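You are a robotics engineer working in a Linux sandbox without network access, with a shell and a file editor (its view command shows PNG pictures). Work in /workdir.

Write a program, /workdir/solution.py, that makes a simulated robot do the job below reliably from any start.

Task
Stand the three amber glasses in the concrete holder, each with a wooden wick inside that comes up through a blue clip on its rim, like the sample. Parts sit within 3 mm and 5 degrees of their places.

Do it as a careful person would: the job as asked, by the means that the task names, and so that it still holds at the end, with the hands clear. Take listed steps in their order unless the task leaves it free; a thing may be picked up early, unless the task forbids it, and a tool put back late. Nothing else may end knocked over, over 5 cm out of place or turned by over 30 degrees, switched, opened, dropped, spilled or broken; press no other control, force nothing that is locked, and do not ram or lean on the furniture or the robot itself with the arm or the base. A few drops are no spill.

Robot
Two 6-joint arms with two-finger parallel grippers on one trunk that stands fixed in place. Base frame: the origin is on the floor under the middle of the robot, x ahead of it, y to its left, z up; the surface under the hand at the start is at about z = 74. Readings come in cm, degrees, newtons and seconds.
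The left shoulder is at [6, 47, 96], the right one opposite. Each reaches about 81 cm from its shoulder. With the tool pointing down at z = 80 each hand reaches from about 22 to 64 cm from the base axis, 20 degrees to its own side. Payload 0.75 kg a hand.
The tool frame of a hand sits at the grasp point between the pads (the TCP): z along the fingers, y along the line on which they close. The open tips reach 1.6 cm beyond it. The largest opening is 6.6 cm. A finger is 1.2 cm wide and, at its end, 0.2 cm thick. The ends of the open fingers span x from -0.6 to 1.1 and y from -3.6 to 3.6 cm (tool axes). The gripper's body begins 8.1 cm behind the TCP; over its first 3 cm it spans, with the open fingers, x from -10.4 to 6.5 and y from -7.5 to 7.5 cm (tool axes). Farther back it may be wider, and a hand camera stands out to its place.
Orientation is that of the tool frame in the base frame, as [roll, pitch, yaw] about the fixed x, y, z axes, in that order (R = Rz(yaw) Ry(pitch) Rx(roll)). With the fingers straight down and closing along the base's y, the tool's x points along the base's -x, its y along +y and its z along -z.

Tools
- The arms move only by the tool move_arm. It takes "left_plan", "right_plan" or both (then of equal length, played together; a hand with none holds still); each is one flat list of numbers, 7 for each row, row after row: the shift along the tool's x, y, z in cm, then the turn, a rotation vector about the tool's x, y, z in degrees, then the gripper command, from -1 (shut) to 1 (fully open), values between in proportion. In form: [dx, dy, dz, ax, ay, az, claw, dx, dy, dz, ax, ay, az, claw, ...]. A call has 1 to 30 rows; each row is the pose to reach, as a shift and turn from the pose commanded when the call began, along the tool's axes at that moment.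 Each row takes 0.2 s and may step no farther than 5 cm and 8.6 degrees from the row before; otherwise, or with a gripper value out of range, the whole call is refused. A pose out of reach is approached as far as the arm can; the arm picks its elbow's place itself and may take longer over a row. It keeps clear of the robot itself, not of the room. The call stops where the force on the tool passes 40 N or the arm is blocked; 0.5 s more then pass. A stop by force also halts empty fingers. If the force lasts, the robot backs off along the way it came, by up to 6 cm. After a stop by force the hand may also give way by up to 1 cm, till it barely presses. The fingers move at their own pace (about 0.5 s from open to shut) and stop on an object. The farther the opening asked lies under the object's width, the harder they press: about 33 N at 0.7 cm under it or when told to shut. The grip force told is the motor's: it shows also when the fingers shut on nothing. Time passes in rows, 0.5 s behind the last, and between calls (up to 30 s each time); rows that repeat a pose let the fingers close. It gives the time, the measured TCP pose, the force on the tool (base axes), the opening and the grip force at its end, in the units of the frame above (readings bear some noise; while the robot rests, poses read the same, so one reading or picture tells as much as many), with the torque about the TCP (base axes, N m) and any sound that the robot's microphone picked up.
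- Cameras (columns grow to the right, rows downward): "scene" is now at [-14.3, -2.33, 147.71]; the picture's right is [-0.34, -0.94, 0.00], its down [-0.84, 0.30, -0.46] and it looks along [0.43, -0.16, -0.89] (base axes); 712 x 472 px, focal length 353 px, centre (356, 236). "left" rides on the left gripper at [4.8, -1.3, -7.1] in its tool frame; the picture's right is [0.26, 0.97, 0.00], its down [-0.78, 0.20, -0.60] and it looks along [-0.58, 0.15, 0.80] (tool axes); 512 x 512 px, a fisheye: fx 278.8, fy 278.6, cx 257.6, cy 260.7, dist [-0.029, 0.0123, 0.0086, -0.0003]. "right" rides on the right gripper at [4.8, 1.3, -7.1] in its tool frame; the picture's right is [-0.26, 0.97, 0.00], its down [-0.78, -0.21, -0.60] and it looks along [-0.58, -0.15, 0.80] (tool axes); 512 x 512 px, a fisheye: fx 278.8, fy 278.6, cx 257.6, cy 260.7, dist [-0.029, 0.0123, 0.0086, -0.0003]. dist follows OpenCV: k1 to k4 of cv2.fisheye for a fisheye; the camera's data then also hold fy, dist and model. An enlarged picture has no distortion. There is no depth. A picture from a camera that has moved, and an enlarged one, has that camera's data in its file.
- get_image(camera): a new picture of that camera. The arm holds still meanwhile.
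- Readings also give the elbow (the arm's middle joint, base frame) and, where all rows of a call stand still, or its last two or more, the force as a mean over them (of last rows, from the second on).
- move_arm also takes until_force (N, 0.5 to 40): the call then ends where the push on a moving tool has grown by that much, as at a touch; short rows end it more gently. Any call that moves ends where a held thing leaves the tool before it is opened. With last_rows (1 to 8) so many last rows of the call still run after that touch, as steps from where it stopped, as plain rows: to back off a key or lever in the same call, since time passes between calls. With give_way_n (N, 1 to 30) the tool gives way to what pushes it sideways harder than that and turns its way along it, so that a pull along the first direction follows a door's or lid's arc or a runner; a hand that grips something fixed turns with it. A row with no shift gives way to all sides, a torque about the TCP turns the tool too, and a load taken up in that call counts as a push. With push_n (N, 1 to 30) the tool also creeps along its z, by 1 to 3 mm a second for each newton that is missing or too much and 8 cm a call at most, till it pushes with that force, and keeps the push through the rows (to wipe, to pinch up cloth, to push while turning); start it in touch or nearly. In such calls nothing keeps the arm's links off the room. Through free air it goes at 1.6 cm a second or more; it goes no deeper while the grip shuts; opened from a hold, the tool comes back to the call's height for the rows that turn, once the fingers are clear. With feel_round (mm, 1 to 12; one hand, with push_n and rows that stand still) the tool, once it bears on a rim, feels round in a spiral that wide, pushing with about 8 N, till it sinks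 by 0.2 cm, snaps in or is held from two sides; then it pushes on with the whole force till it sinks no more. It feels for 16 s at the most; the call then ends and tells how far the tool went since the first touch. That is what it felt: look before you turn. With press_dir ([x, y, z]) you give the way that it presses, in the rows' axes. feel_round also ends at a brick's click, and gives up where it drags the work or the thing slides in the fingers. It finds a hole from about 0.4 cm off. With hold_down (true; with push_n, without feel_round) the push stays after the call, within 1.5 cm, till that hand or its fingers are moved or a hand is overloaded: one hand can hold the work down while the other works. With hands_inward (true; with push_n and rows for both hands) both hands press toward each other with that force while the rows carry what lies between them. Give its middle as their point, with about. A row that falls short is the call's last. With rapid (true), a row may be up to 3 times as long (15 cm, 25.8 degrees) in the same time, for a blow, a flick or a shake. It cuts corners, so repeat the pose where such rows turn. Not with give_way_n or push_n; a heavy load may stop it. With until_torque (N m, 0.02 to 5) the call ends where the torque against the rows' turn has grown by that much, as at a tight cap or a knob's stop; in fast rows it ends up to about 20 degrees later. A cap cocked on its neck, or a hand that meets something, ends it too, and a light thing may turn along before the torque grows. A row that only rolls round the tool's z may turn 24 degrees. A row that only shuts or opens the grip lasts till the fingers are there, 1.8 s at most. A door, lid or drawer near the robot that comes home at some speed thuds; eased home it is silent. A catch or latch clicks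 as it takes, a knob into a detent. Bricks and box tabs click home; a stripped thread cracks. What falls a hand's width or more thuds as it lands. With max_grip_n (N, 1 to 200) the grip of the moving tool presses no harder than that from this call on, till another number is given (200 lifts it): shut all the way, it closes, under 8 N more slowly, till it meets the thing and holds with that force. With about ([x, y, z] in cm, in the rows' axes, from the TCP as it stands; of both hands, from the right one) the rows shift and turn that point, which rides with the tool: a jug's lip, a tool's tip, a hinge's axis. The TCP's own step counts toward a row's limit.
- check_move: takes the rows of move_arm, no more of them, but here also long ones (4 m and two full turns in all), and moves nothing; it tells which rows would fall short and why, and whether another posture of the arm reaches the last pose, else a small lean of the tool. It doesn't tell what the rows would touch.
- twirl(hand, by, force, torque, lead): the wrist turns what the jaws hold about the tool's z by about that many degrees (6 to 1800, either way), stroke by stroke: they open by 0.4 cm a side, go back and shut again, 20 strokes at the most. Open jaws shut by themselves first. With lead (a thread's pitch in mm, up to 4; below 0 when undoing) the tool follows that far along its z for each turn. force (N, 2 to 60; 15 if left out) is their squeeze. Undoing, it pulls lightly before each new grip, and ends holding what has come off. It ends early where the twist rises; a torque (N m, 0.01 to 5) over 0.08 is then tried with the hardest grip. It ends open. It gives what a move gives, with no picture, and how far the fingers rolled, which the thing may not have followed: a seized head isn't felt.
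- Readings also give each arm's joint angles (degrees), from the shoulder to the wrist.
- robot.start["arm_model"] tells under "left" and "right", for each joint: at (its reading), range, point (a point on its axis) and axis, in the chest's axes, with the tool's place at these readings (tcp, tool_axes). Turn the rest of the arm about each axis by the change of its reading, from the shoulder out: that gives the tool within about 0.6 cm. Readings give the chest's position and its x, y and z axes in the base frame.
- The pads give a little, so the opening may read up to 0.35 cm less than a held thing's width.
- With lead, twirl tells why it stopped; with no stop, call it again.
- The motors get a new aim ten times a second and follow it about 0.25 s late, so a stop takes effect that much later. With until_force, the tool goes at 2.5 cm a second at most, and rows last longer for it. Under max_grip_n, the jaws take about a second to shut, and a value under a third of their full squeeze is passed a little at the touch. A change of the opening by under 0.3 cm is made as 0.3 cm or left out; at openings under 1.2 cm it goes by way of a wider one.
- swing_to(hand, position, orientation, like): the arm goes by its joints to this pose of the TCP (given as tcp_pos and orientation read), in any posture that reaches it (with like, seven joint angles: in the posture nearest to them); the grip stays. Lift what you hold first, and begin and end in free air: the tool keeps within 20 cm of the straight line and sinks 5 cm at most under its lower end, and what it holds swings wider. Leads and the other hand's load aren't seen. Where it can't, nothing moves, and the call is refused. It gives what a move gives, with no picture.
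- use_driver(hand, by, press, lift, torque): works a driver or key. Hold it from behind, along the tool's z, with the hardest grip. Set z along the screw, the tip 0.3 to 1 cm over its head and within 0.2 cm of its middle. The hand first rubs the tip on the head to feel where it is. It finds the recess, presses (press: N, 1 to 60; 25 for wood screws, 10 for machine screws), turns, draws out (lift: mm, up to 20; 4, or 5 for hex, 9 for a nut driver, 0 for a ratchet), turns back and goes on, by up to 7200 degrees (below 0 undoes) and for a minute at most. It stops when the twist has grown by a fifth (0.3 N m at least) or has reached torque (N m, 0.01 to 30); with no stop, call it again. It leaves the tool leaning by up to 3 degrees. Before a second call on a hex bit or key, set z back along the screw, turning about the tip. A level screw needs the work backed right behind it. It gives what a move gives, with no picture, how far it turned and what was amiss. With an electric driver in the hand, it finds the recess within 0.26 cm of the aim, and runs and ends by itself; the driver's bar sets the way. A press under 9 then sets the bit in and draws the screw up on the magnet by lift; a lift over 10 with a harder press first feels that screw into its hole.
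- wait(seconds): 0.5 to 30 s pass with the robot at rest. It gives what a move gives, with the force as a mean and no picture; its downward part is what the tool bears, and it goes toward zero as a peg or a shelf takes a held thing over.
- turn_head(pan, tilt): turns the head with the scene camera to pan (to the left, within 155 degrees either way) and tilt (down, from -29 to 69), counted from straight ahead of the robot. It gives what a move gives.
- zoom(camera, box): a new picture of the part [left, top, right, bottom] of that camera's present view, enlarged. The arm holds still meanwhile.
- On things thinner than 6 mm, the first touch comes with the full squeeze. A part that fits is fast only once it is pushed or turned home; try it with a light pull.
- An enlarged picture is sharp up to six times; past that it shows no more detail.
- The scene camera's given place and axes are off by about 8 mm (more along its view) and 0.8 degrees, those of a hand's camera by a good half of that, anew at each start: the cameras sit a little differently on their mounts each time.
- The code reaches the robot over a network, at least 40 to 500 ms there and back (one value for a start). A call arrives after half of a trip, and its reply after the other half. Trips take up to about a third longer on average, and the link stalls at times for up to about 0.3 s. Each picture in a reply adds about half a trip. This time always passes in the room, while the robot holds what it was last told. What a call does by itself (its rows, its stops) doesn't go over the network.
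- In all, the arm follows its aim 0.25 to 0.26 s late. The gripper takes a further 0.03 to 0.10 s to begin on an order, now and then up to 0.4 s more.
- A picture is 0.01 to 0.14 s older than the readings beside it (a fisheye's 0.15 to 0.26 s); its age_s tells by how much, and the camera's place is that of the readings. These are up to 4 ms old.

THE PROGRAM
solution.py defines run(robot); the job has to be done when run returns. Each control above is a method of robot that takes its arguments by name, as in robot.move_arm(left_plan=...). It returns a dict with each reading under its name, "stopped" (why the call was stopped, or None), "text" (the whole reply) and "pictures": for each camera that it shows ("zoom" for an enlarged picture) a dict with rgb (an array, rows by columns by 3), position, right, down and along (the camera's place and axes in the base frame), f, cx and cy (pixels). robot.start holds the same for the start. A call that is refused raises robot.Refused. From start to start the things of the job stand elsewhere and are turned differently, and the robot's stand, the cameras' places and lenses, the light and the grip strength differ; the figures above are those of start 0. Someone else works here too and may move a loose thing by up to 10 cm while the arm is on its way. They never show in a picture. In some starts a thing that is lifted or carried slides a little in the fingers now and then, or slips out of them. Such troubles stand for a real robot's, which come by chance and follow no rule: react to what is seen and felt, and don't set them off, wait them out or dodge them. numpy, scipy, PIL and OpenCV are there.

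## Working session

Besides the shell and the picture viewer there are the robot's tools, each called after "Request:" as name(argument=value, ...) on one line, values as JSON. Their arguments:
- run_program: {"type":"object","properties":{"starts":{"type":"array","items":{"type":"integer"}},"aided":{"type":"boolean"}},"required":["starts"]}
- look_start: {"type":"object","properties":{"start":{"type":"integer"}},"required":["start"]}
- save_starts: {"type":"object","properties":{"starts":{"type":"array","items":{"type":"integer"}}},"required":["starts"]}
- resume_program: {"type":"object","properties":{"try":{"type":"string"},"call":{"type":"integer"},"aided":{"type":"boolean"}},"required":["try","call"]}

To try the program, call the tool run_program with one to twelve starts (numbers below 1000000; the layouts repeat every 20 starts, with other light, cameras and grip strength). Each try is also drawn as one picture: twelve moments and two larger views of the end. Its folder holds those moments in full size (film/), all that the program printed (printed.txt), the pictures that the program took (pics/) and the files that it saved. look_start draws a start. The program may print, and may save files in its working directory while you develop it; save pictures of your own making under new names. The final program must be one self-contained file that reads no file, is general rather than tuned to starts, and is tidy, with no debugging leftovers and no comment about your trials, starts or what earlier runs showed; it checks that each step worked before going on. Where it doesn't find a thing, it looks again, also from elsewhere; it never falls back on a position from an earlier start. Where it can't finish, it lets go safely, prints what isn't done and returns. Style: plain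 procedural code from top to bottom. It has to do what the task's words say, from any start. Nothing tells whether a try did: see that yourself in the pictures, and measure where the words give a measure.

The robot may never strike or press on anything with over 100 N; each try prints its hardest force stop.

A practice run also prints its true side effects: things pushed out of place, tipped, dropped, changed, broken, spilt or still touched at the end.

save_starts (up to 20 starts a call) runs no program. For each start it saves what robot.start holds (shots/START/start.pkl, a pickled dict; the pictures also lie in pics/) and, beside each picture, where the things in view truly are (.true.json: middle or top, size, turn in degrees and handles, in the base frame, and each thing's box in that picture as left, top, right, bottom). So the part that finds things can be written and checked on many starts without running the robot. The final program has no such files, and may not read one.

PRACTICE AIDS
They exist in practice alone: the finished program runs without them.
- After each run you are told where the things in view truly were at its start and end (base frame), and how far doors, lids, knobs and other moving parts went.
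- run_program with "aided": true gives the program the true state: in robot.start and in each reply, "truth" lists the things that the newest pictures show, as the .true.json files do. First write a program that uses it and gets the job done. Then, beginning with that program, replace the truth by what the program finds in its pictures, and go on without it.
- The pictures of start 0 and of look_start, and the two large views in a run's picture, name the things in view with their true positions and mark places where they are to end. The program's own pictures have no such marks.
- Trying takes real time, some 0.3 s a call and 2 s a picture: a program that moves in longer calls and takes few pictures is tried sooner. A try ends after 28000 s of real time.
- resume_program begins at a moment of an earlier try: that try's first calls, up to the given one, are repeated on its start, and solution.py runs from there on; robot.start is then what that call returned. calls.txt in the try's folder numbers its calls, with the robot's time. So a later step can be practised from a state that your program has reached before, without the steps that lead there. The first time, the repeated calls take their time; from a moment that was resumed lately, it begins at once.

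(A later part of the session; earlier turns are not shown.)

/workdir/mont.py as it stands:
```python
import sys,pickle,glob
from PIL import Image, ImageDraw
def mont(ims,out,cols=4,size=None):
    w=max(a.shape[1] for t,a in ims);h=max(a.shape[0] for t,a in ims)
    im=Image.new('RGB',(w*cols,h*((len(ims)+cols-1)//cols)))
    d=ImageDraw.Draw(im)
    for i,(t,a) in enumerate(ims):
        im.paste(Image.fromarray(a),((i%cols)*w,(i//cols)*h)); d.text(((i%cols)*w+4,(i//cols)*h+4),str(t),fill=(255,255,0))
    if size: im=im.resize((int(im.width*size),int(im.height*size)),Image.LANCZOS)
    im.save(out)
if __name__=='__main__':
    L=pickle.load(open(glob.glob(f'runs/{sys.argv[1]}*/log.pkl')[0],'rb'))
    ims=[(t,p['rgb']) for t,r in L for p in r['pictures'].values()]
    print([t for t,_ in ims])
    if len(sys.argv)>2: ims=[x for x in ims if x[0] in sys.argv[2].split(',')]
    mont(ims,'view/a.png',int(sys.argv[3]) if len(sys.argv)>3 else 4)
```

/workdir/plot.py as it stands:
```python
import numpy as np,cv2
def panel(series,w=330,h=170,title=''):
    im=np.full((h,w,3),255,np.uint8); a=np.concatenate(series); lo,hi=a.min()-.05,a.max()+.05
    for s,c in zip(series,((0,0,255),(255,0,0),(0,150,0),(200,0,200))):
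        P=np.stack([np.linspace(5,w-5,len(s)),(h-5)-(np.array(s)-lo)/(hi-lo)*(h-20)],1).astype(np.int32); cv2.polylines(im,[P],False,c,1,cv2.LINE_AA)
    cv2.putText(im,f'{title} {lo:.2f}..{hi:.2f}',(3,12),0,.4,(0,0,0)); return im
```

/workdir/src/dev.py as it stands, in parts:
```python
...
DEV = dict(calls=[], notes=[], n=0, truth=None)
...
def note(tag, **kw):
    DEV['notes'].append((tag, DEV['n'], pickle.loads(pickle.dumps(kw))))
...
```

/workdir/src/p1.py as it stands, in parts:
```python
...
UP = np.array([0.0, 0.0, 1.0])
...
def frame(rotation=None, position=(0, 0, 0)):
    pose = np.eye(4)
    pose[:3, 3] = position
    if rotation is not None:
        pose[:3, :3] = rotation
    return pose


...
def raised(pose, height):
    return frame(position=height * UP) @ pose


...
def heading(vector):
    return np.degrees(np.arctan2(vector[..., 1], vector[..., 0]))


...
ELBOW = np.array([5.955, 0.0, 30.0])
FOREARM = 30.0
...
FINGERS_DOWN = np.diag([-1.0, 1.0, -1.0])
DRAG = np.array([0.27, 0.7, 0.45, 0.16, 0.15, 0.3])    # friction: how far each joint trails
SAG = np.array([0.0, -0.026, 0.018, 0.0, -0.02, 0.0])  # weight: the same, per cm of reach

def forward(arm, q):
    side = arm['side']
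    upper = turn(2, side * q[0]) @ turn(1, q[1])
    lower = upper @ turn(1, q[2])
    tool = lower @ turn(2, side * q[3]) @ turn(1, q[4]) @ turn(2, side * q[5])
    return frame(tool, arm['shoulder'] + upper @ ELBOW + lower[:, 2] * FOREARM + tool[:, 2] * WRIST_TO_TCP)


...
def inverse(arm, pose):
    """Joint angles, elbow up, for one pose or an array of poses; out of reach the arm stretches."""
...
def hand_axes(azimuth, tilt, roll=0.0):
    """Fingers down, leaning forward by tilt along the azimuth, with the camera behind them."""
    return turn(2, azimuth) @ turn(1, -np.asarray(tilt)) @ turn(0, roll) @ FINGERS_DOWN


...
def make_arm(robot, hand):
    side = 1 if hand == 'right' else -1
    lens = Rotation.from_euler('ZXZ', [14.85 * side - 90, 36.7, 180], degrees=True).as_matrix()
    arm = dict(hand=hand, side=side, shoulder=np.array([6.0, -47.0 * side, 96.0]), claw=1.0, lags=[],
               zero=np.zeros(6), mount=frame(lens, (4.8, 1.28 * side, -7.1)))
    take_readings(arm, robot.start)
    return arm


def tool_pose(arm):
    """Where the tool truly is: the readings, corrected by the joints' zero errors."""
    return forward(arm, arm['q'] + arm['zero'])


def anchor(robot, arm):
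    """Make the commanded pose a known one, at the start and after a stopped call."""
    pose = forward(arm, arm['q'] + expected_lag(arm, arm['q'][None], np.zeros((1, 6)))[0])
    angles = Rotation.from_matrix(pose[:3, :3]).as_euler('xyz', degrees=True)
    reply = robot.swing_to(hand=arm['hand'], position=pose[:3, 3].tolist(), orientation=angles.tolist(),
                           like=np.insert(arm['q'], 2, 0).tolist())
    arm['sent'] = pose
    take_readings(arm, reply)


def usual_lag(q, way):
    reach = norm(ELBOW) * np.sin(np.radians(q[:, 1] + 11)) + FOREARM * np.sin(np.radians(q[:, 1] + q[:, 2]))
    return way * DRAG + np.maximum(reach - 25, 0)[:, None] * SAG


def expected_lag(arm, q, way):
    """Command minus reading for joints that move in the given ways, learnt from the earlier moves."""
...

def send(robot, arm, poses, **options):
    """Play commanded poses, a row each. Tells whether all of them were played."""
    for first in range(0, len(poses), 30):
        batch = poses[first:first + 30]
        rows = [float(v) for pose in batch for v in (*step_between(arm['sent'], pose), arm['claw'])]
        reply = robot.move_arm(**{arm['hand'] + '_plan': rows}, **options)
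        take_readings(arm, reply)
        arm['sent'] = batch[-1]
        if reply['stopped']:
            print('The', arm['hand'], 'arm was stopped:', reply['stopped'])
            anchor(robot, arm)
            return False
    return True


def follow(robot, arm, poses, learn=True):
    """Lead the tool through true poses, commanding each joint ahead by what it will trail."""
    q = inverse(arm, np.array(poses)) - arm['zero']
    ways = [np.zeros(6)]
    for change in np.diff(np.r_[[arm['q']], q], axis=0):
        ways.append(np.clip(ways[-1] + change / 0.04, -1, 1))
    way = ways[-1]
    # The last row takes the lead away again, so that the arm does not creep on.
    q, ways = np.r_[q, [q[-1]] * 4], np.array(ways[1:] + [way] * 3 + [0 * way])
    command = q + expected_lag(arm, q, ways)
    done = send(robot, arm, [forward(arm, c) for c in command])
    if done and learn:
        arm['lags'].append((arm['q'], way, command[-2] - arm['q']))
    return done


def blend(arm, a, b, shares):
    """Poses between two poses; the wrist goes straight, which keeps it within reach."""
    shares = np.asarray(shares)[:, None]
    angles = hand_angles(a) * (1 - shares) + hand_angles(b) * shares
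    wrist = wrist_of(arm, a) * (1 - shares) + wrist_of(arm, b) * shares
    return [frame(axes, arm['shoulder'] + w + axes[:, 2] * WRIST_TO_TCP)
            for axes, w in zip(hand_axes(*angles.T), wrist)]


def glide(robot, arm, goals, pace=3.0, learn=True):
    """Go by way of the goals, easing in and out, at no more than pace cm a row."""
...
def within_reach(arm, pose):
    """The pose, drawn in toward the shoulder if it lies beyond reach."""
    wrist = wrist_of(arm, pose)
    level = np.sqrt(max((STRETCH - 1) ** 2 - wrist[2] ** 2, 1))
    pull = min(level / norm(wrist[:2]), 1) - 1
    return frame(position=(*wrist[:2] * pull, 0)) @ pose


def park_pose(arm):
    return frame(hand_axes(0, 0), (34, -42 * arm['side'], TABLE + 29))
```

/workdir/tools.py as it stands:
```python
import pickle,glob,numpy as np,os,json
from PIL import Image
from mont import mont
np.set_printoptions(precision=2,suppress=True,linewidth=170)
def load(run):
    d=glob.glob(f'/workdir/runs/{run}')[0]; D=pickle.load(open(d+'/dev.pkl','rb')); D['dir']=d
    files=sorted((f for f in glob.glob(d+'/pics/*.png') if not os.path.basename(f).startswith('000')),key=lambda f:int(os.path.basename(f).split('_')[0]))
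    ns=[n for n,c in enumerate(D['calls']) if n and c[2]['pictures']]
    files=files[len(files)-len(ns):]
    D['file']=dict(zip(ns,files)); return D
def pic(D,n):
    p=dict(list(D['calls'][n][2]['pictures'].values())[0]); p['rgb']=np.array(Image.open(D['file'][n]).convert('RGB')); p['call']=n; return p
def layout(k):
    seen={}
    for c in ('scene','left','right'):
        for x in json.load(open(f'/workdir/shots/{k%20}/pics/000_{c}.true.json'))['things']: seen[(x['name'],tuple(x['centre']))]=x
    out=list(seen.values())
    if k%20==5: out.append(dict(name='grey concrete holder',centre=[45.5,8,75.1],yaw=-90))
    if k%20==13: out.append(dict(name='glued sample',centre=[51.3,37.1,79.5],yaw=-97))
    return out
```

View /workdir/view/a.png

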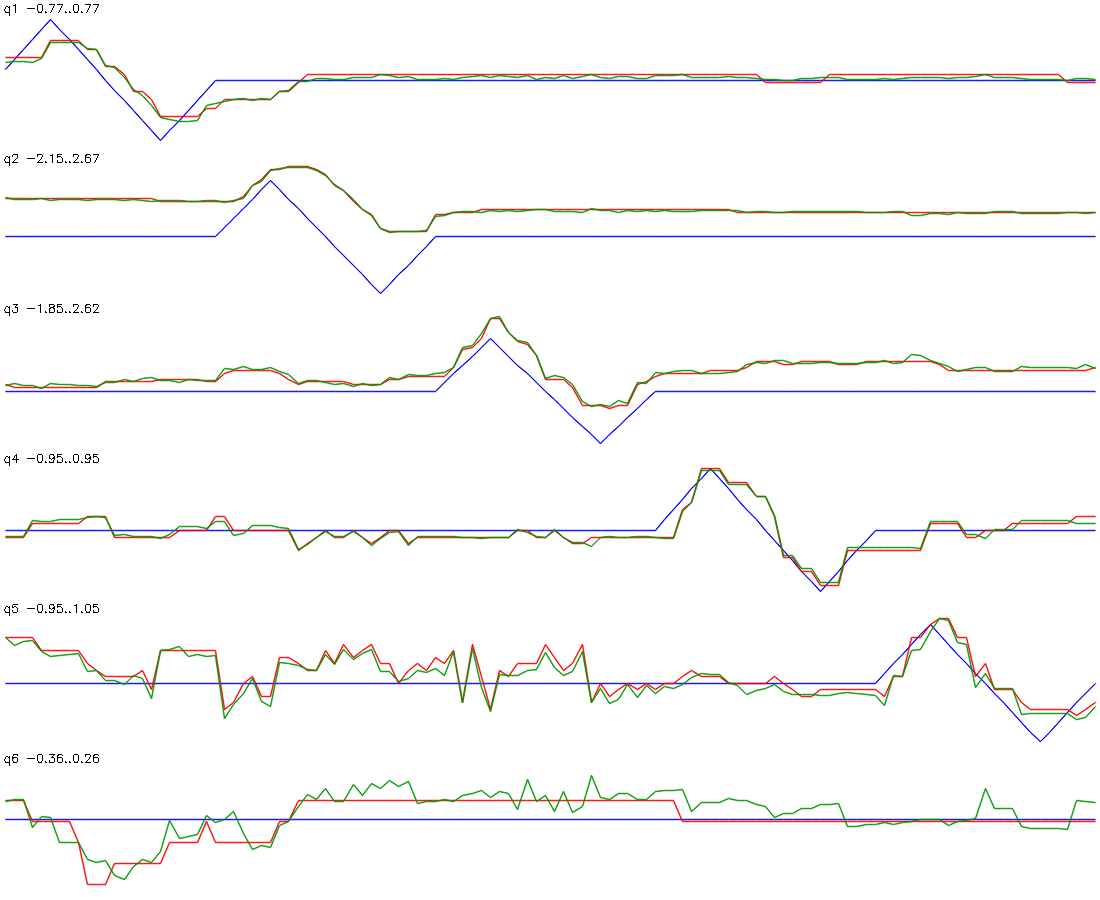

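```bash
cd /workdir && python3 - <<'E'
from tools import *
from plot import panel
exec(open('src/p1.py').read())
D=load('011*'); n=D['notes'][0][2]; o=n['out']; q0=n['q0']
class R: start=D['calls'][0][2]
arm=make_arm(R,'right')
rs=[c[2] for c in D['calls'][-120:]]
T=forward(arm,q0); J=np.array([np.r_[(forward(arm,q0+e*1e-3)[:3,3]-T[:3,3])/100, Rotation.from_matrix(forward(arm,q0+e*1e-3)[:3,:3]@T[:3,:3].T).as_rotvec()]/np.radians(1e-3) for e in np.eye(6)])
print([k for k in rs[5] if k.startswith('right')]); print(rs[5]['text'][:600])
tau=np.array([J@np.r_[r['right_ft_force'],r['right_moment']] for r in rs])
c=np.array([x[1] for x in o]);q=np.array([x[2] for x in o])
ims=[]
for j in range(5):
    e=c[:,j]-q[:,j]; k=np.polyfit(tau[:,j],e,1); print(j,k,np.std(np.polyval(k,tau[:,j])-e).round(3),e.std().round(3))
    ims.append(panel([e,-tau[:,j]*[.2,.2,.2,1,1][j]],1100,150,f'q{j+1} lag, torque'))
Image.fromarray(np.concatenate(ims)).save('view/a.png')
E
```

```text
['right_tcp_pos', 'right_orientation', 'right_ft_force', 'right_moment', 'right_finger_gap', 'right_grip_force', 'right_joint angles', 'right_elbow', "right joints allow a turn about the tool's z of"]
time: 22.9
left_tcp_pos: [33.77, 41.97, 102.58]
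left_orientation: [179.9, -0.6, -180.0]
left_ft_force: [-1.4, -0.8, 0.8]
left_moment: [0.03, 0.01, 0.07]
left_finger_gap: 6.6
left_grip_force: 0.0
left_joint angles: [10.3, -13.7, 0.0, 111.3, 0.0, 83.0, 10.2]
left_elbow: [4.7, 47.19, 126.59]
right_tcp_pos: [47.52, -4.87, 91.01]
right_orientation: [179.9, 19.0, -134.6]
right_ft_force: [1.5, 0.4, -0.7]
right_moment: [-0.01, 0.04, 0.0]
right_finger_gap: 6.6
right_grip_force: 0.1
right_joint angles: [45.4, 38.3, 0.0, 63.1, 0.1, 59.6, -0.1]
right_elbow: [22.29, -30.4, 115.81]
right joints allow a turn
0 [-0.09 -0.03] 0.117 0.121
1 [-0.19 -1.11] 0.372 0.418
2 [-0.03 -0.62] 0.291 0.296
3 [-0.38  0.02] 0.148 0.154
4 [-0.09 -0.17] 0.253 0.277
```

View /workdir/view/a.png

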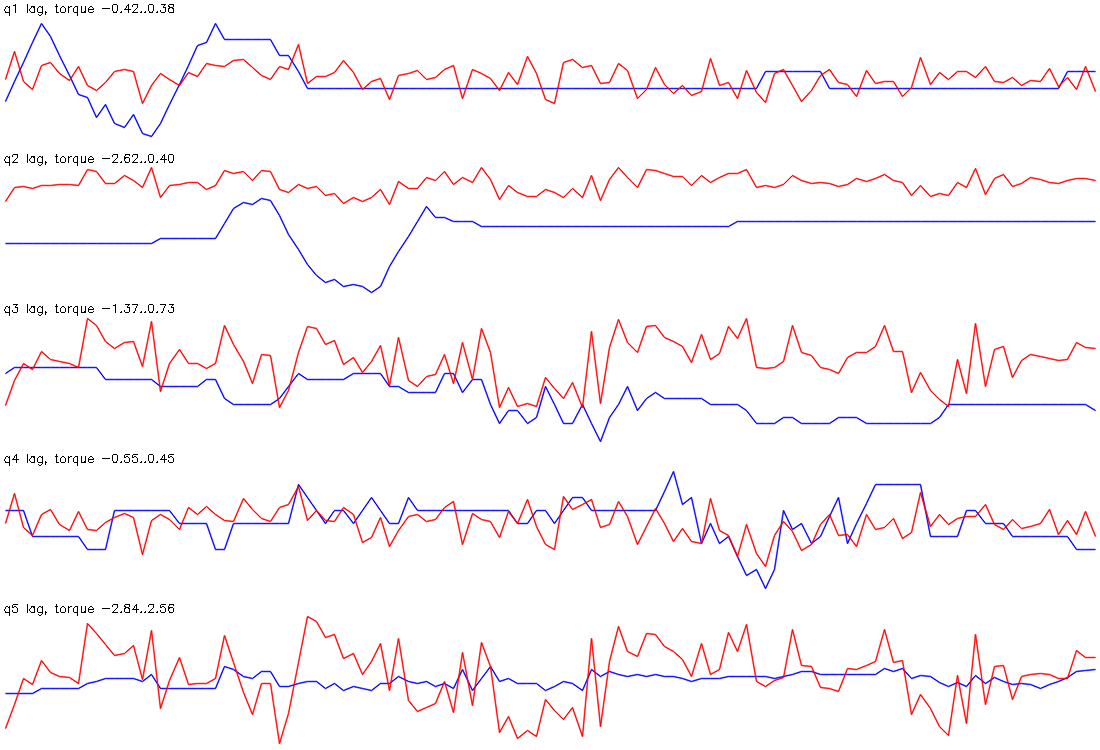

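```bash
cd /workdir && cat > src/stairs.py <<'E'
def run(robot):
    arms = [make_arm(robot, h) for h in ('left', 'right')]
    for arm in arms:
        anchor(robot, arm); glide(robot, arm, [park_pose(arm)], 4)
    arm = arms[1]
    glide(robot, arm, [frame(hand_axes(45, 20), (48, -5, 92))], 4)
    T0 = arm['sent']; q0 = inverse(arm, T0); out = []
    def rec(tag):
        r = DEV['calls'][-1][2]; out.append((tag, inverse(arm, arm['sent']) - q0, np.delete(r['right_joint angles'], 2) - q0, np.r_[r['right_ft_force'], r['right_moment']], np.array(r['right_tcp_pos']) - arm['sent'][:3, 3]))
    for k in range(8): send(robot, arm, [T0] * 2); rec('hold')
    for k in range(4): robot.wait(seconds=1); rec('wait')
    for tag, rows in (('jump2', lambda a, b: [b] * 2), ('jump14', lambda a, b: [b] * 14), ('ramp', lambda a, b: blend(arm, a, b, np.arange(1, 11) / 10))):
        for k in range(6):
            send(robot, arm, blend(arm, arm['sent'], raised(T0, 3), [.5, 1])); send(robot, arm, rows(arm['sent'], T0)); rec(tag)
    for k in range(12):
        send(robot, arm, [raised(T0, -0.1 * k - .1)]); rec('down')
    note('stairs', out=out, q0=q0)
E
cat src/p1.py src/stairs.py src/dev.py > solution.py
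```

```text
(no output)
```

Request:
resume_program(try="011_start32", call=4)

```text
start 32: the program ran to its end; ended at 119 s after 65 calls; force stops 0; side effects: none; picture: runs/012_start32/film.png
truly, at the start (base frame, cm): amber glass middle [53.7, 30.3, 76.9], turned -90.0 degrees; wooden wick middle [50.8, -7.7, 79.4], turned -64.0 degrees; blue centring clip middle [46.8, 3.2, 75.1], turned 102.0 degrees; amber glass middle [44.4, 24.3, 76.9], turned -32.0 degrees; wooden wick middle [52.1, -11.7, 79.4], turned -84.0 degrees; blue centring clip middle [41.4, -5.7, 75.1], turned 174.0 degrees; amber glass middle [42.7, 44.1, 76.9], turned 122.0 degrees; wooden wick middle [53.4, -15.7, 79.4], turned -57.0 degrees; blue centring clip middle [48.8, -26.0, 75.1], turned -107.0 degrees; wick rack middle [52.1, -11.7, 74.9], turned -72.0 degrees; grey concrete holder middle [55.5, 13.0, 75.1], turned -90.0 degrees; glued sample middle [54.2, 41.6, 79.5], turned -87.0 degrees; green felt pad middle [68.0, 25.0, 75.1]; desk socket switch middle [67.3, -15.5, 77.0], turned to 12.0 degrees (shut -12.0, open 12.0); warming table plug middle [67.6, -19.7, 78.0], turned 90.0 degrees; black bottle cap middle [76.0, 31.0, 83.2], turned 74.0 degrees
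truly, at the end (base frame, cm): amber glass middle [53.7, 30.3, 76.9], turned -90.0 degrees; wooden wick middle [50.8, -7.7, 79.4], turned -64.0 degrees; blue centring clip middle [46.8, 3.2, 75.1], turned 102.0 degrees; amber glass middle [44.4, 24.3, 76.9], turned -32.0 degrees; wooden wick middle [52.1, -11.7, 79.4], turned -84.0 degrees; blue centring clip middle [41.4, -5.7, 75.1], turned 174.0 degrees; amber glass middle [42.7, 44.1, 76.9], turned 122.0 degrees; wooden wick middle [53.4, -15.7, 79.4], turned -57.0 degrees; blue centring clip middle [48.8, -26.0, 75.1], turned -107.0 degrees; wick rack middle [52.1, -11.7, 74.9], turned -72.0 degrees; grey concrete holder middle [55.5, 13.0, 75.1], turned -90.0 degrees; desk socket switch middle [67.3, -15.5, 77.0], turned to 12.0 degrees (shut -12.0, open 12.0); warming table plug middle [67.6, -19.7, 78.0], turned 90.0 degrees; glued sample middle [54.2, 41.6, 79.5], turned -87.0 degrees; kitchen scale middle [81.0, -11.7, 75.7], turned 92.0 degrees; green felt pad middle [68.0, 25.0, 75.1]
truly, parts that move: desk socket switch turns from -12 (shut) to 12 (open) degrees: 12 at the start, 12 to 12 on the way, 12 at the end
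calls 65 pics 0 cpu 0
```

```bash
cd /workdir && python3 - <<'E'
from tools import *
D=load('012*'); n=D['notes'][0][2]
for t,c,q,F,p in n['out']: print(t.ljust(6),'q-c',q-c,'F',F[:3],'dp',p)
E
```

```text
hold   q-c [ 0.23  1.24  0.56  0.1   0.46 -0.14] F [-0.4 -0.8 -0.6] dp [-0.55 -0.12 -1.7 ]
hold   q-c [ 0.23  1.24  0.56  0.1   0.46 -0.14] F [-0.4 -0.1 -0.6] dp [-0.54 -0.12 -1.69]
hold   q-c [ 0.23  1.24  0.56  0.1   0.46 -0.04] F [-0.2 -0.7 -0.5] dp [-0.53 -0.12 -1.69]
hold   q-c [ 0.23  1.24  0.46  0.1   0.46 -0.04] F [-1.  -0.5 -0.7] dp [-0.52 -0.12 -1.68]
hold   q-c [ 0.23  1.24  0.46  0.1   0.46 -0.04] F [-0.6  0.  -1.4] dp [-0.5  -0.13 -1.67]
hold   q-c [ 0.23  1.24  0.46  0.1   0.46 -0.04] F [-0.4 -0.7  0. ] dp [-0.49 -0.13 -1.67]
hold   q-c [ 0.23  1.24  0.46  0.1   0.46 -0.04] F [-0.9 -0.6 -0.3] dp [-0.49 -0.13 -1.66]
hold   q-c [ 0.23  1.24  0.46  0.1   0.46 -0.04] F [-0.1  0.7 -0.1] dp [-0.48 -0.13 -1.65]
wait   q-c [ 0.23  1.24  0.46  0.1   0.46 -0.04] F [-0.5  0.9 -0.4] dp [-0.47 -0.13 -1.65]
wait   q-c [ 0.23  1.24  0.46  0.1   0.36 -0.04] F [ 1.2 -0.3  0.3] dp [-0.46 -0.13 -1.64]
wait   q-c [ 0.23  1.24  0.46  0.1   0.36 -0.04] F [-0.3  1.3 -0.3] dp [-0.46 -0.13 -1.63]
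wait   q-c [ 0.23  1.24  0.46  0.1   0.36 -0.04] F [-0.5  0.1 -0.7] dp [-0.45 -0.13 -1.63]
jump2  q-c [ 0.13  1.14  0.66 -0.    0.06 -0.04] F [7.4 8.4 1.6] dp [-0.41 -0.13 -1.63]
jump2  q-c [ 0.13  1.14  0.56 -0.    0.16 -0.04] F [6.3 6.4 1. ] dp [-0.37 -0.1  -1.52]
jump2  q-c [ 0.13  1.14 -0.34 -0.    0.56 -0.04] F [4.3 4.  3.7] dp [-0.22  0.01 -1.04]
jump2  q-c [ 0.13  1.04 -0.24 -0.    0.56 -0.04] F [4.  4.5 2.5] dp [-0.23  0.01 -1.04]
jump2  q-c [ 0.13  1.04 -0.04 -0.1   0.46 -0.04] F [5.8 5.  2.9] dp [-0.26 -0.02 -1.16]
jump2  q-c [ 0.13  1.04 -0.14 -0.1   0.46 -0.04] F [4.6 3.7 2.4] dp [-0.22 -0.01 -1.07]
jump14 q-c [ 0.13  1.04 -0.04 -0.1   0.46 -0.04] F [3.4 3.8 1.5] dp [-0.26 -0.04 -1.1 ]
jump14 q-c [ 0.13  1.04  0.66 -0.1  -0.14 -0.04] F [4.9 5.3 3.1] dp [-0.33 -0.14 -1.46]
jump14 q-c [ 0.03  0.94  0.76 -0.    0.06 -0.24] F [6.4 7.6 1.6] dp [-0.3  -0.32 -1.51]
jump14 q-c [ 0.03  0.94  0.36 -0.    0.26 -0.24] F [4.4 3.7 2.1] dp [-0.18 -0.21 -1.23]
jump14 q-c [ 0.03  0.94 -0.64 -0.1   0.76 -0.14] F [1.6 2.  2.8] dp [-0.07 -0.04 -0.69]
jump14 q-c [ 0.03  0.94  0.26 -0.1   0.56 -0.24] F [2.6 3.3 1.5] dp [-0.26 -0.24 -1.23]
ramp   q-c [ 0.03  0.94 -0.04 -0.1   0.36 -0.14] F [3.5 2.7 3.2] dp [-0.12 -0.12 -0.97]
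ramp   q-c [ 0.03  0.94 -0.24 -0.1   0.46 -0.14] F [3.7 2.9 2.9] dp [-0.06 -0.06 -0.82]
ramp   q-c [ 0.03  0.84  0.06 -0.1   0.36 -0.14] F [4.6 3.9 2.9] dp [-0.13 -0.14 -1.  ]
ramp   q-c [ 0.03  0.84  0.16 -0.1   0.36 -0.14] F [3.9 4.4 2.5] dp [-0.17 -0.15 -1.04]
ramp   q-c [ 0.03  0.84  0.16 -0.1   0.26 -0.24] F [4.4 4.4 3.1] dp [-0.17 -0.17 -1.01]
ramp   q-c [ 0.03  0.84  0.16 -0.1   0.36 -0.24] F [3.6 3.6 3.6] dp [-0.14 -0.15 -0.97]
down   q-c [ 0.03  0.79  0.04 -0.1   0.42 -0.24] F [ 0.6 -0.1  2. ] dp [-0.14 -0.15 -0.9 ]
down   q-c [ 0.03  0.75 -0.08 -0.1   0.38 -0.24] F [0.9 1.7 3.6] dp [-0.1  -0.11 -0.8 ]
down   q-c [ 0.03  0.71 -0.1  -0.1   0.34 -0.24] F [1.9 2.  4.2] dp [-0.11 -0.08 -0.79]
down   q-c [ 0.03  0.67 -0.12 -0.1   0.4  -0.14] F [1.6 1.8 4.1] dp [-0.1  -0.06 -0.71]
down   q-c [ 0.03  0.72  0.07 -0.1   0.26 -0.14] F [1.7 2.7 3.1] dp [-0.11 -0.11 -0.79]
down   q-c [ 0.03  0.68  0.05 -0.1   0.32 -0.14] F [2.4 1.5 3.2] dp [-0.14 -0.11 -0.76]
down   q-c [ 0.03  0.63  0.34 -0.1   0.18 -0.14] F [1.3 2.2 3.5] dp [-0.19 -0.16 -0.89]
down   q-c [ 0.03  0.59  0.22 -0.1   0.24 -0.14] F [1.9 3.1 2.2] dp [-0.18 -0.15 -0.83]
down   q-c [ 0.03  0.54  0.31 -0.1   0.2  -0.14] F [1.6 1.8 4.3] dp [-0.17 -0.13 -0.79]
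down   q-c [ 0.03  0.7   0.2  -0.1   0.26 -0.14] F [-0.8  0.4  3.3] dp [-0.17 -0.14 -0.87]
down   q-c [ 0.03  0.75  0.09 -0.1   0.32 -0.14] F [-0.1  0.2  2.9] dp [-0.15 -0.1  -0.84]
down   q-c [ 0.03  0.7   0.38 -0.1   0.08 -0.14] F [3.1 3.4 3.4] dp [-0.21 -0.18 -1.01]
```

```bash
cd /workdir && python3 - <<'E'
s=open('src/p1.py').read()
a=s.index("def follow("); b=s.index("def blend(")
s=s[:a]+'''def follow(robot, arm, poses, learn=True):
    """Lead the tool through true poses, commanding each joint ahead by what it will trail."""
    q = inverse(arm, np.array(poses)) - arm['zero']
    ways = [arm['way']] * 3
    for change in np.diff(np.r_[[arm['q']], q, [q[-1]] * 4], axis=0):
        ways.append(np.clip(ways[-1] + change / 0.04, -1, 1))
    ways = np.array(ways)
    eased = (ways[:-3] + ways[1:-2] + ways[2:-1] + ways[3:]) / 4
    q = np.r_[[arm['q']] * 2, q, [q[-1]] * 2]
    command = q + expected_lag(arm, q, eased)
    arm['way'] = ways[-1]
    done = send(robot, arm, [forward(arm, c) for c in command])
    if done and learn:
        arm['lags'].append((arm['q'], arm['way'], command[-1] - arm['q']))
    return done


'''+s[b:]
s=s.replace("claw=1.0, lags=[],\n               zero=np.zeros(6),","claw=1.0, lags=[],\n               way=np.zeros(6), zero=np.zeros(6),")
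s=s.replace("    arm['sent'] = pose\n","    arm['sent'], arm['way'] = pose, np.zeros(6)\n")
open('src/p1.py','w').write(s)
E
cat > src/stairs.py <<'E'
def run(robot):
    arms = [make_arm(robot, h) for h in ('left', 'right')]
    arm = arms[1]; anchor(robot, arm); rng = np.random.default_rng(0); out = []
    for k in range(14):
        p = np.array([rng.uniform(34, 52), rng.uniform(-25, 0), rng.uniform(90, 93)]); az = heading(p - arm['shoulder'])
        g = within_reach(arm, frame(hand_axes(az + rng.uniform(-40, 40), rng.uniform(0, 30)), p))
        o = g[:3, 3] - arm['shoulder']; o[2] = 0; o /= norm(o); t = np.cross(UP, o)
        for S in ((0, 1) if k % 2 else (1, 0)):
            glide(robot, arm, [within_reach(arm, frame(position=rng.uniform(-3, 3, 3) + 7 * UP) @ g)], 4); e = []
            for h, s in ((3, 2), (1.2, 1), (.4, .4), (0, 0), (-1.2, 0)):
                G = frame(position=h * UP + S * s * .3 * (t - o)) @ g
                glide(robot, arm, [G], .6 if h < 3 else 2); d = tool_pose(arm)[:3, 3] - G[:3, 3]; e.append([d @ o, d @ t, d[2]])
            out.append((S, e))
    note('out', out=out, arm=arm)
    for S in (0, 1):
        e = np.array([e for s, e in out if s == S]) * 10; print(S, 'rms', np.sqrt((e ** 2).mean(0)).round(1).tolist(), 'max', abs(e).max(0).round(1).tolist())
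E
cat src/p1.py src/stairs.py src/dev.py > solution.py
```

```text
(no output)
```

Request:
resume_program(try="011_start32", call=4)

```text
start 32: the program ran to its end; ended at 456 s after 169 calls; force stops 0; side effects: none; picture: runs/013_start32/film.png
truly, at the start (base frame, cm): amber glass middle [53.7, 30.3, 76.9], turned -90.0 degrees; wooden wick middle [50.8, -7.7, 79.4], turned -64.0 degrees; blue centring clip middle [46.8, 3.2, 75.1], turned 102.0 degrees; amber glass middle [44.4, 24.3, 76.9], turned -32.0 degrees; wooden wick middle [52.1, -11.7, 79.4], turned -84.0 degrees; blue centring clip middle [41.4, -5.7, 75.1], turned 174.0 degrees; amber glass middle [42.7, 44.1, 76.9], turned 122.0 degrees; wooden wick middle [53.4, -15.7, 79.4], turned -57.0 degrees; blue centring clip middle [48.8, -26.0, 75.1], turned -107.0 degrees; wick rack middle [52.1, -11.7, 74.9], turned -72.0 degrees; grey concrete holder middle [55.5, 13.0, 75.1], turned -90.0 degrees; glued sample middle [54.2, 41.6, 79.5], turned -87.0 degrees; green felt pad middle [68.0, 25.0, 75.1]; desk socket switch middle [67.3, -15.5, 77.0], turned to 12.0 degrees (shut -12.0, open 12.0); warming table plug middle [67.6, -19.7, 78.0], turned 90.0 degrees; black bottle cap middle [76.0, 31.0, 83.2], turned 74.0 degrees
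truly, at the end (base frame, cm): amber glass middle [53.7, 30.3, 76.9], turned -90.0 degrees; wooden wick middle [50.8, -7.7, 79.4], turned -64.0 degrees; blue centring clip middle [46.8, 3.2, 75.1], turned 102.0 degrees; amber glass middle [44.4, 24.3, 76.9], turned -32.0 degrees; wooden wick middle [52.1, -11.7, 79.4], turned -84.0 degrees; blue centring clip middle [41.4, -5.7, 75.1], turned 174.0 degrees; amber glass middle [42.7, 44.1, 76.9], turned 122.0 degrees; wooden wick middle [53.4, -15.7, 79.4], turned -57.0 degrees; blue centring clip middle [48.8, -26.0, 75.1], turned -107.0 degrees; wick rack middle [52.1, -11.7, 74.9], turned -72.0 degrees; warming table plug middle [67.6, -19.7, 78.0], turned 90.0 degrees; glued sample middle [54.2, 41.6, 79.5], turned -87.0 degrees; grey concrete holder middle [55.5, 13.0, 75.1], turned -90.0 degrees; gift box lid middle [70.0, 44.5, 77.1], turned 86.0 degrees
truly, parts that move: desk socket switch turns from -12 (shut) to 12 (open) degrees: 12 at the start, 12 to 12 on the way, 12 at the end
0 rms [[0.9, 0.8, 1.9], [1.2, 0.9, 2.0], [0.6, 0.5, 0.8], [1.1, 0.6, 1.5], [0.8, 0.5, 1.0]] max [[1.5, 1.7, 5.1], [2.6, 2.7, 4.5], [1.4, 1.3, 1.4], [3.0, 1.3, 4.3], [1.7, 0.9, 2.3]]
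1 rms [[1.0, 0.5, 2.4], [0.8, 0.5, 1.4], [0.8, 0.6, 1.1], [0.8, 0.7, 2.3], [0.9, 0.9, 1.1]] max [[1.8, 0.8, 5.9], [1.4, 1.0, 2.7], [1.5, 1.1, 3.0], [1.7, 1.5, 6.9], [3.0, 2.0, 2.6]]
calls 169 pics 0 cpu 1
```

```bash
cd /workdir && python3 - <<'E'
from tools import *
exec(open('src/p1.py').read())
from plot import panel
D=load('013*'); arm=D['notes'][0][2]['arm']
q,w,l=map(np.array,zip(*arm['lags'])); print(len(q))
reach=norm(ELBOW) * np.sin(np.radians(q[:, 1] + 11)) + FOREARM * np.sin(np.radians(q[:, 1] + q[:, 2]))
res=np.zeros_like(l)
for j in range(6):
    A=np.stack([np.ones(len(q)),reach-50,w[:,j],w[:,j]*(reach-50),np.sin(np.radians(q[:,1]+q[:,2]+q[:,4]))],1); c=np.linalg.lstsq(A,l[:,j],rcond=None)[0]; res[:,j]=l[:,j]-A@c; print(j,c.round(3).tolist(),res[:,j].std().round(3))
print(np.corrcoef(res.T)); print('autocorr',[np.corrcoef(res[1:,j],res[:-1,j])[0,1].round(2) for j in range(6)])
for lo,hi in((20,50),(50,70),(70,90),(90,130)):
    k=(q[:,2]>lo)&(q[:,2]<=hi); print(lo,k.sum(),res[k].std(0))
ims=[]
for j in (0,1,2,4): ims.append(panel([l[:84,j],w[:84,j]*.3+l[:,j].mean(),np.clip(np.diff(q[:85,j],prepend=0)[:84],-2,2)*.15+l[:,j].mean()],1100,190,f'q{j+1} lag, way, change'))
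Image.fromarray(np.concatenate(ims)).save('view/a.png')
E
```

```text
168
0 [0.017, 0.002, 0.23, -0.004, -0.042] 0.096
1 [-1.346, -0.029, 0.693, 0.004, -0.058] 0.192
2 [-0.466, 0.001, 0.455, 0.001, -0.081] 0.35
3 [0.014, 0.001, 0.099, -0.007, 0.131] 0.194
4 [-0.002, 0.003, 0.154, 0.011, -0.251] 0.283
5 [-0.008, 0.003, 0.284, -0.001, -0.252] 0.24
[[ 1.    0.18 -0.2  -0.53  0.19  0.51]
 [ 0.18  1.   -0.75  0.01  0.56  0.11]
 [-0.2  -0.75  1.   -0.04 -0.83 -0.04]
 [-0.53  0.01 -0.04  1.    0.01 -0.68]
 [ 0.19  0.56 -0.83  0.01  1.    0.07]
 [ 0.51  0.11 -0.04 -0.68  0.07  1.  ]]
autocorr [np.float64(0.28), np.float64(0.21), np.float64(-0.02), np.float64(0.21), np.float64(0.13), np.float64(0.27)]
20 37 [0.09 0.27 0.52 0.13 0.34 0.16]
50 14 [0.06 0.24 0.36 0.12 0.26 0.19]
70 79 [0.1  0.15 0.29 0.21 0.29 0.25]
90 38 [0.09 0.14 0.21 0.23 0.19 0.28]
```

View /workdir/view/a.png

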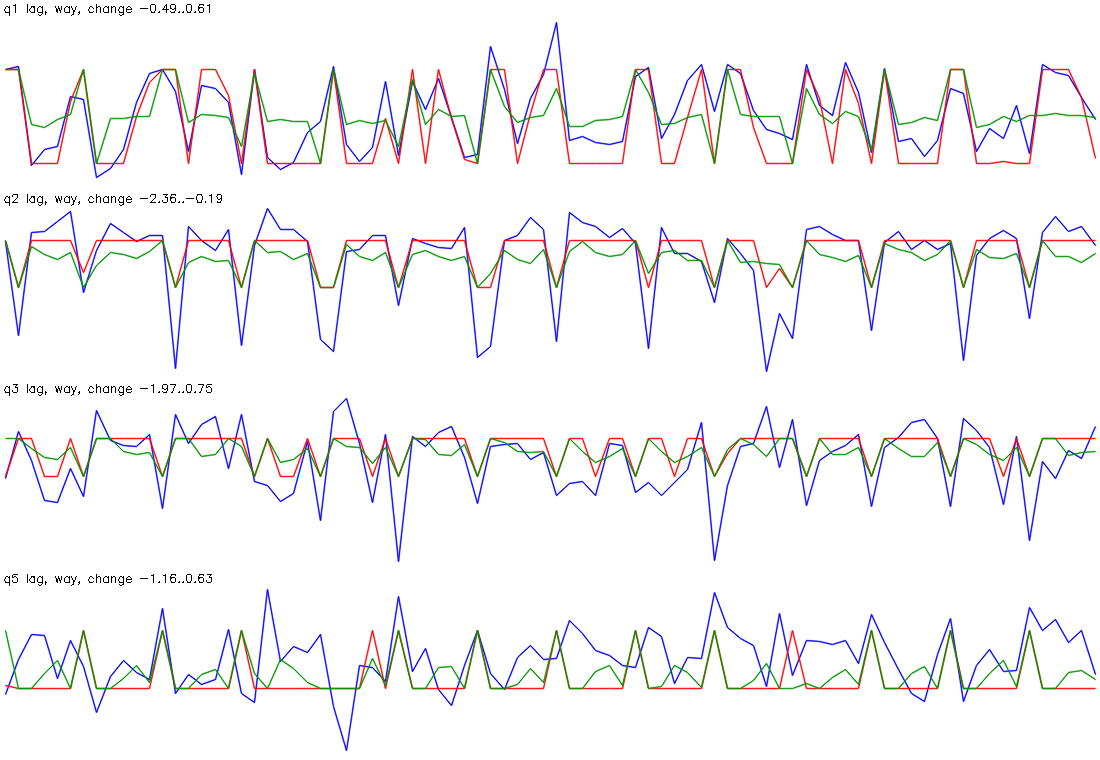

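```bash
cd /workdir && cat > tune_lag.py <<'E'
from tools import *
exec(open('src/p1.py').read())
D=load('013*'); arm=D['notes'][0][2]['arm']; L=arm['lags']
def pred(hist,q,way,c0,c1,c2,l2,cw,thr,DR,SG):
    def us(q,w):
        reach = norm(ELBOW) * np.sin(np.radians(q[:, 1] + 11)) + FOREARM * np.sin(np.radians(q[:, 1] + q[:, 2])); return w*DR+np.maximum(reach-20,0)[:,None]*SG
    lag=us(q,way)
    sq,sw,sl=map(np.array,zip(*hist[-90:])); su=sl-us(sq,sw); d=norm(np.r_[sq,q][:,None]-sq,axis=2)
    al=c0+c1*np.exp(-.5*(d/45)**2)+c2*np.exp(-d/l2)
    for j in range(6):
        m=np.flatnonzero(abs(sw[:,j])>thr); w=np.r_[sw[:,j],way[:,j]]; K=al[:,m]*(1+cw*w[:,None]*w[m])
        lag[:,j]+=K[len(sq):]@np.linalg.solve(K[m]+np.eye(len(m)),su[m,j])
    return lag[0]
def score(*p):
    E=[]
    for i in range(3,len(L)):
        if i%6<2: continue
        q,w,l=L[i]; e=(pred(L[:i],q[None],w[None],*p)-l)*(abs(w)>.5); E.append(forward(arm,q+e)[:3,3]-forward(arm,q)[:3,3])
    E=np.array(E)*10; return np.sqrt((E[:,:2]**2).sum(1).mean()).round(2),np.sqrt((E[:,2]**2).mean()).round(2)
DR=np.array([.25,.68,.45,.12,.15,.29]); SG=np.array([0,-.032,-.008,0,0,0])
for p in [(5,10,3,15,.4,.99),(2,2,.5,15,.4,.99),(2,2,.5,15,.4,-1),(2,1,.2,15,.2,-1),(1,1,0,15,.2,-1),(1,.3,0,15,.2,-1),(1,0,0,15,.2,-1),(1,.5,.3,8,.1,-1),(1,.5,.3,8,.5,-1),(1,.5,.3,8,0,-1),(1,.5,1,8,.1,-1)]:
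    print(p,score(*p,DR,SG))
E
python3 tune_lag.py; python3 - <<'E'
import sys; sys.path.insert(0,'/workdir')
from tools import *
exec(open('/workdir/src/p1.py').read())
for k in (24,32,40,53,59):
    D=load(f'010_start{k}')
    for t,_,n in D['notes']:
        if t=='lags':
            q,w,l=map(np.array,zip(*n['arm']['lags'])); reach=norm(ELBOW) * np.sin(np.radians(q[:, 1] + 11)) + FOREARM * np.sin(np.radians(q[:, 1] + q[:, 2]))
            print(k,n['arm']['hand'][0],[np.linalg.lstsq(np.stack([np.ones(len(q)),(reach-50)/10,w[:,j]],1),l[:,j],rcond=None)[0].round(2).tolist() for j in (0,1,2,4)])
E
```

```text
(5, 10, 3, 15, 0.4, 0.99) (np.float64(1.07), np.float64(1.45))
(2, 2, 0.5, 15, 0.4, 0.99) (np.float64(1.05), np.float64(1.44))
(2, 2, 0.5, 15, 0.4, -1) (np.float64(1.03), np.float64(1.43))
(2, 1, 0.2, 15, 0.2, -1) (np.float64(1.01), np.float64(1.41))
(1, 1, 0, 15, 0.2, -1) (np.float64(1.02), np.float64(1.45))
(1, 0.3, 0, 15, 0.2, -1) (np.float64(1.03), np.float64(1.46))
(1, 0, 0, 15, 0.2, -1) (np.float64(1.11), np.float64(1.51))
(1, 0.5, 0.3, 8, 0.1, -1) (np.float64(0.99), np.float64(1.4))
(1, 0.5, 0.3, 8, 0.5, -1) (np.float64(1.01), np.float64(1.42))
(1, 0.5, 0.3, 8, 0, -1) (np.float64(1.01), np.float64(1.39))
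(1, 0.5, 1, 8, 0.1, -1) (np.float64(0.99), np.float64(1.37))
24 l [[-0.05, -0.02, 0.32], [-1.17, -0.26, 0.61], [-0.49, -0.02, 0.41], [-0.06, 0.02, 0.19]]
24 r [[0.0, -0.02, 0.35], [-1.18, -0.24, 0.53], [-0.39, 0.11, 0.46], [-0.02, -0.02, 0.01]]
32 l [[0.06, 0.07, 0.18], [-1.03, -0.2, 0.51], [-0.67, -0.1, 0.33], [0.01, 0.07, 0.14]]
32 r [[0.01, 0.03, 0.26], [-1.15, -0.37, 0.73], [-0.59, -0.05, 0.43], [0.03, 0.08, 0.09]]
40 l [[0.09, 0.07, 0.26], [-1.35, -0.37, 0.57], [-0.29, 0.14, 0.3], [-0.14, -0.03, 0.04]]
40 r [[0.04, 0.03, 0.3], [-1.15, -0.25, 0.6], [-0.53, 0.01, 0.48], [-0.05, -0.04, -0.06]]
53 l [[0.03, -0.02, 0.31], [-1.1, -0.33, 0.78], [-0.66, -0.06, 0.4], [-0.04, -0.1, 0.23]]
53 r [[-0.01, 0.01, 0.29], [-1.12, -0.24, 0.62], [-0.63, -0.04, 0.31], [0.01, 0.04, 0.25]]
59 l [[0.01, -0.0, 0.31], [-0.94, -0.13, 0.45], [-0.63, -0.11, 0.4], [-0.05, 0.02, 0.13]]
59 r [[-0.01, -0.04, 0.33], [-1.2, -0.31, 0.59], [-0.58, -0.0, 0.41], [-0.01, -0.03, 0.12]]
```

```bash
cd /workdir && python3 - <<'E'
s=open('src/p1.py').read()
a=s.index("def usual_lag("); b=s.index("def send(")
s=s[:a]+'''def usual_lag(arm, q, way):
    reach = norm(ELBOW) * np.sin(np.radians(q[:, 1] + 11)) + FOREARM * np.sin(np.radians(q[:, 1] + q[:, 2]))
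    lag = way * DRAG
    lag[:, 1] -= 0.027 * reach - 0.2
    lag[:, 2] -= 0.55
    return lag


def expected_lag(arm, q, way):
    """Command minus reading for joints that move in the given ways, learnt from the earlier moves."""
    lag = usual_lag(q, way)
    if not arm['lags']:
        return lag
    seen_q, seen_way, seen_lag = map(np.array, zip(*arm['lags'][-90:]))
    surprise = seen_lag - usual_lag(seen_q, seen_way)
    count = len(seen_q)
    distance = norm(np.r_[seen_q, q][:, None] - seen_q, axis=2)
    alike = 1 + 0.5 * np.exp(-0.5 * (distance / 45) ** 2) + 0.6 * np.exp(-distance / 8)
    for j in range(6):
        ways = np.r_[seen_way[:, j], way[:, j]]
        kernel = alike * (1 + 0.3 * ways[:, None] * ways[:count])
        lag[:, j] += kernel[count:] @ np.linalg.solve(kernel[:count] + np.eye(count), surprise[:, j])
    return lag


'''.replace("usual_lag(arm, q, way)","usual_lag(q, way)")+s[b:]
s=s.replace("DRAG = np.array([0.27, 0.7, 0.45, 0.16, 0.15, 0.3])    # friction: how far each joint trails\nSAG = np.array([0.0, -0.026, 0.018, 0.0, -0.02, 0.0])  # weight: the same, per cm of reach","DRAG = np.array([0.28, 0.62, 0.42, 0.12, 0.13, 0.28])   # how far friction makes each joint trail")
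s=s.replace("def usual_lag(q, way):\n","def usual_lag(q, way):\n    \"\"\"Friction against the way of each joint, and the sag of shoulder and elbow.\"\"\"\n")
open('src/p1.py','w').write(s)
from tools import *
ims=[]
for k,tags in ((24,('view','hover')),(32,('hover',)),(53,('hover',))):
    D=load(f'010_start{k}')
    for t,n,x in D['notes']:
        if t in tags: ims.append((f'{k} {n}',pic(D,n)['rgb']))
ims=ims[:2]+ims[4:8]+ims[11:]
mont(ims,'view/a.png',5,.6)
E
```

```text
(no output)
```

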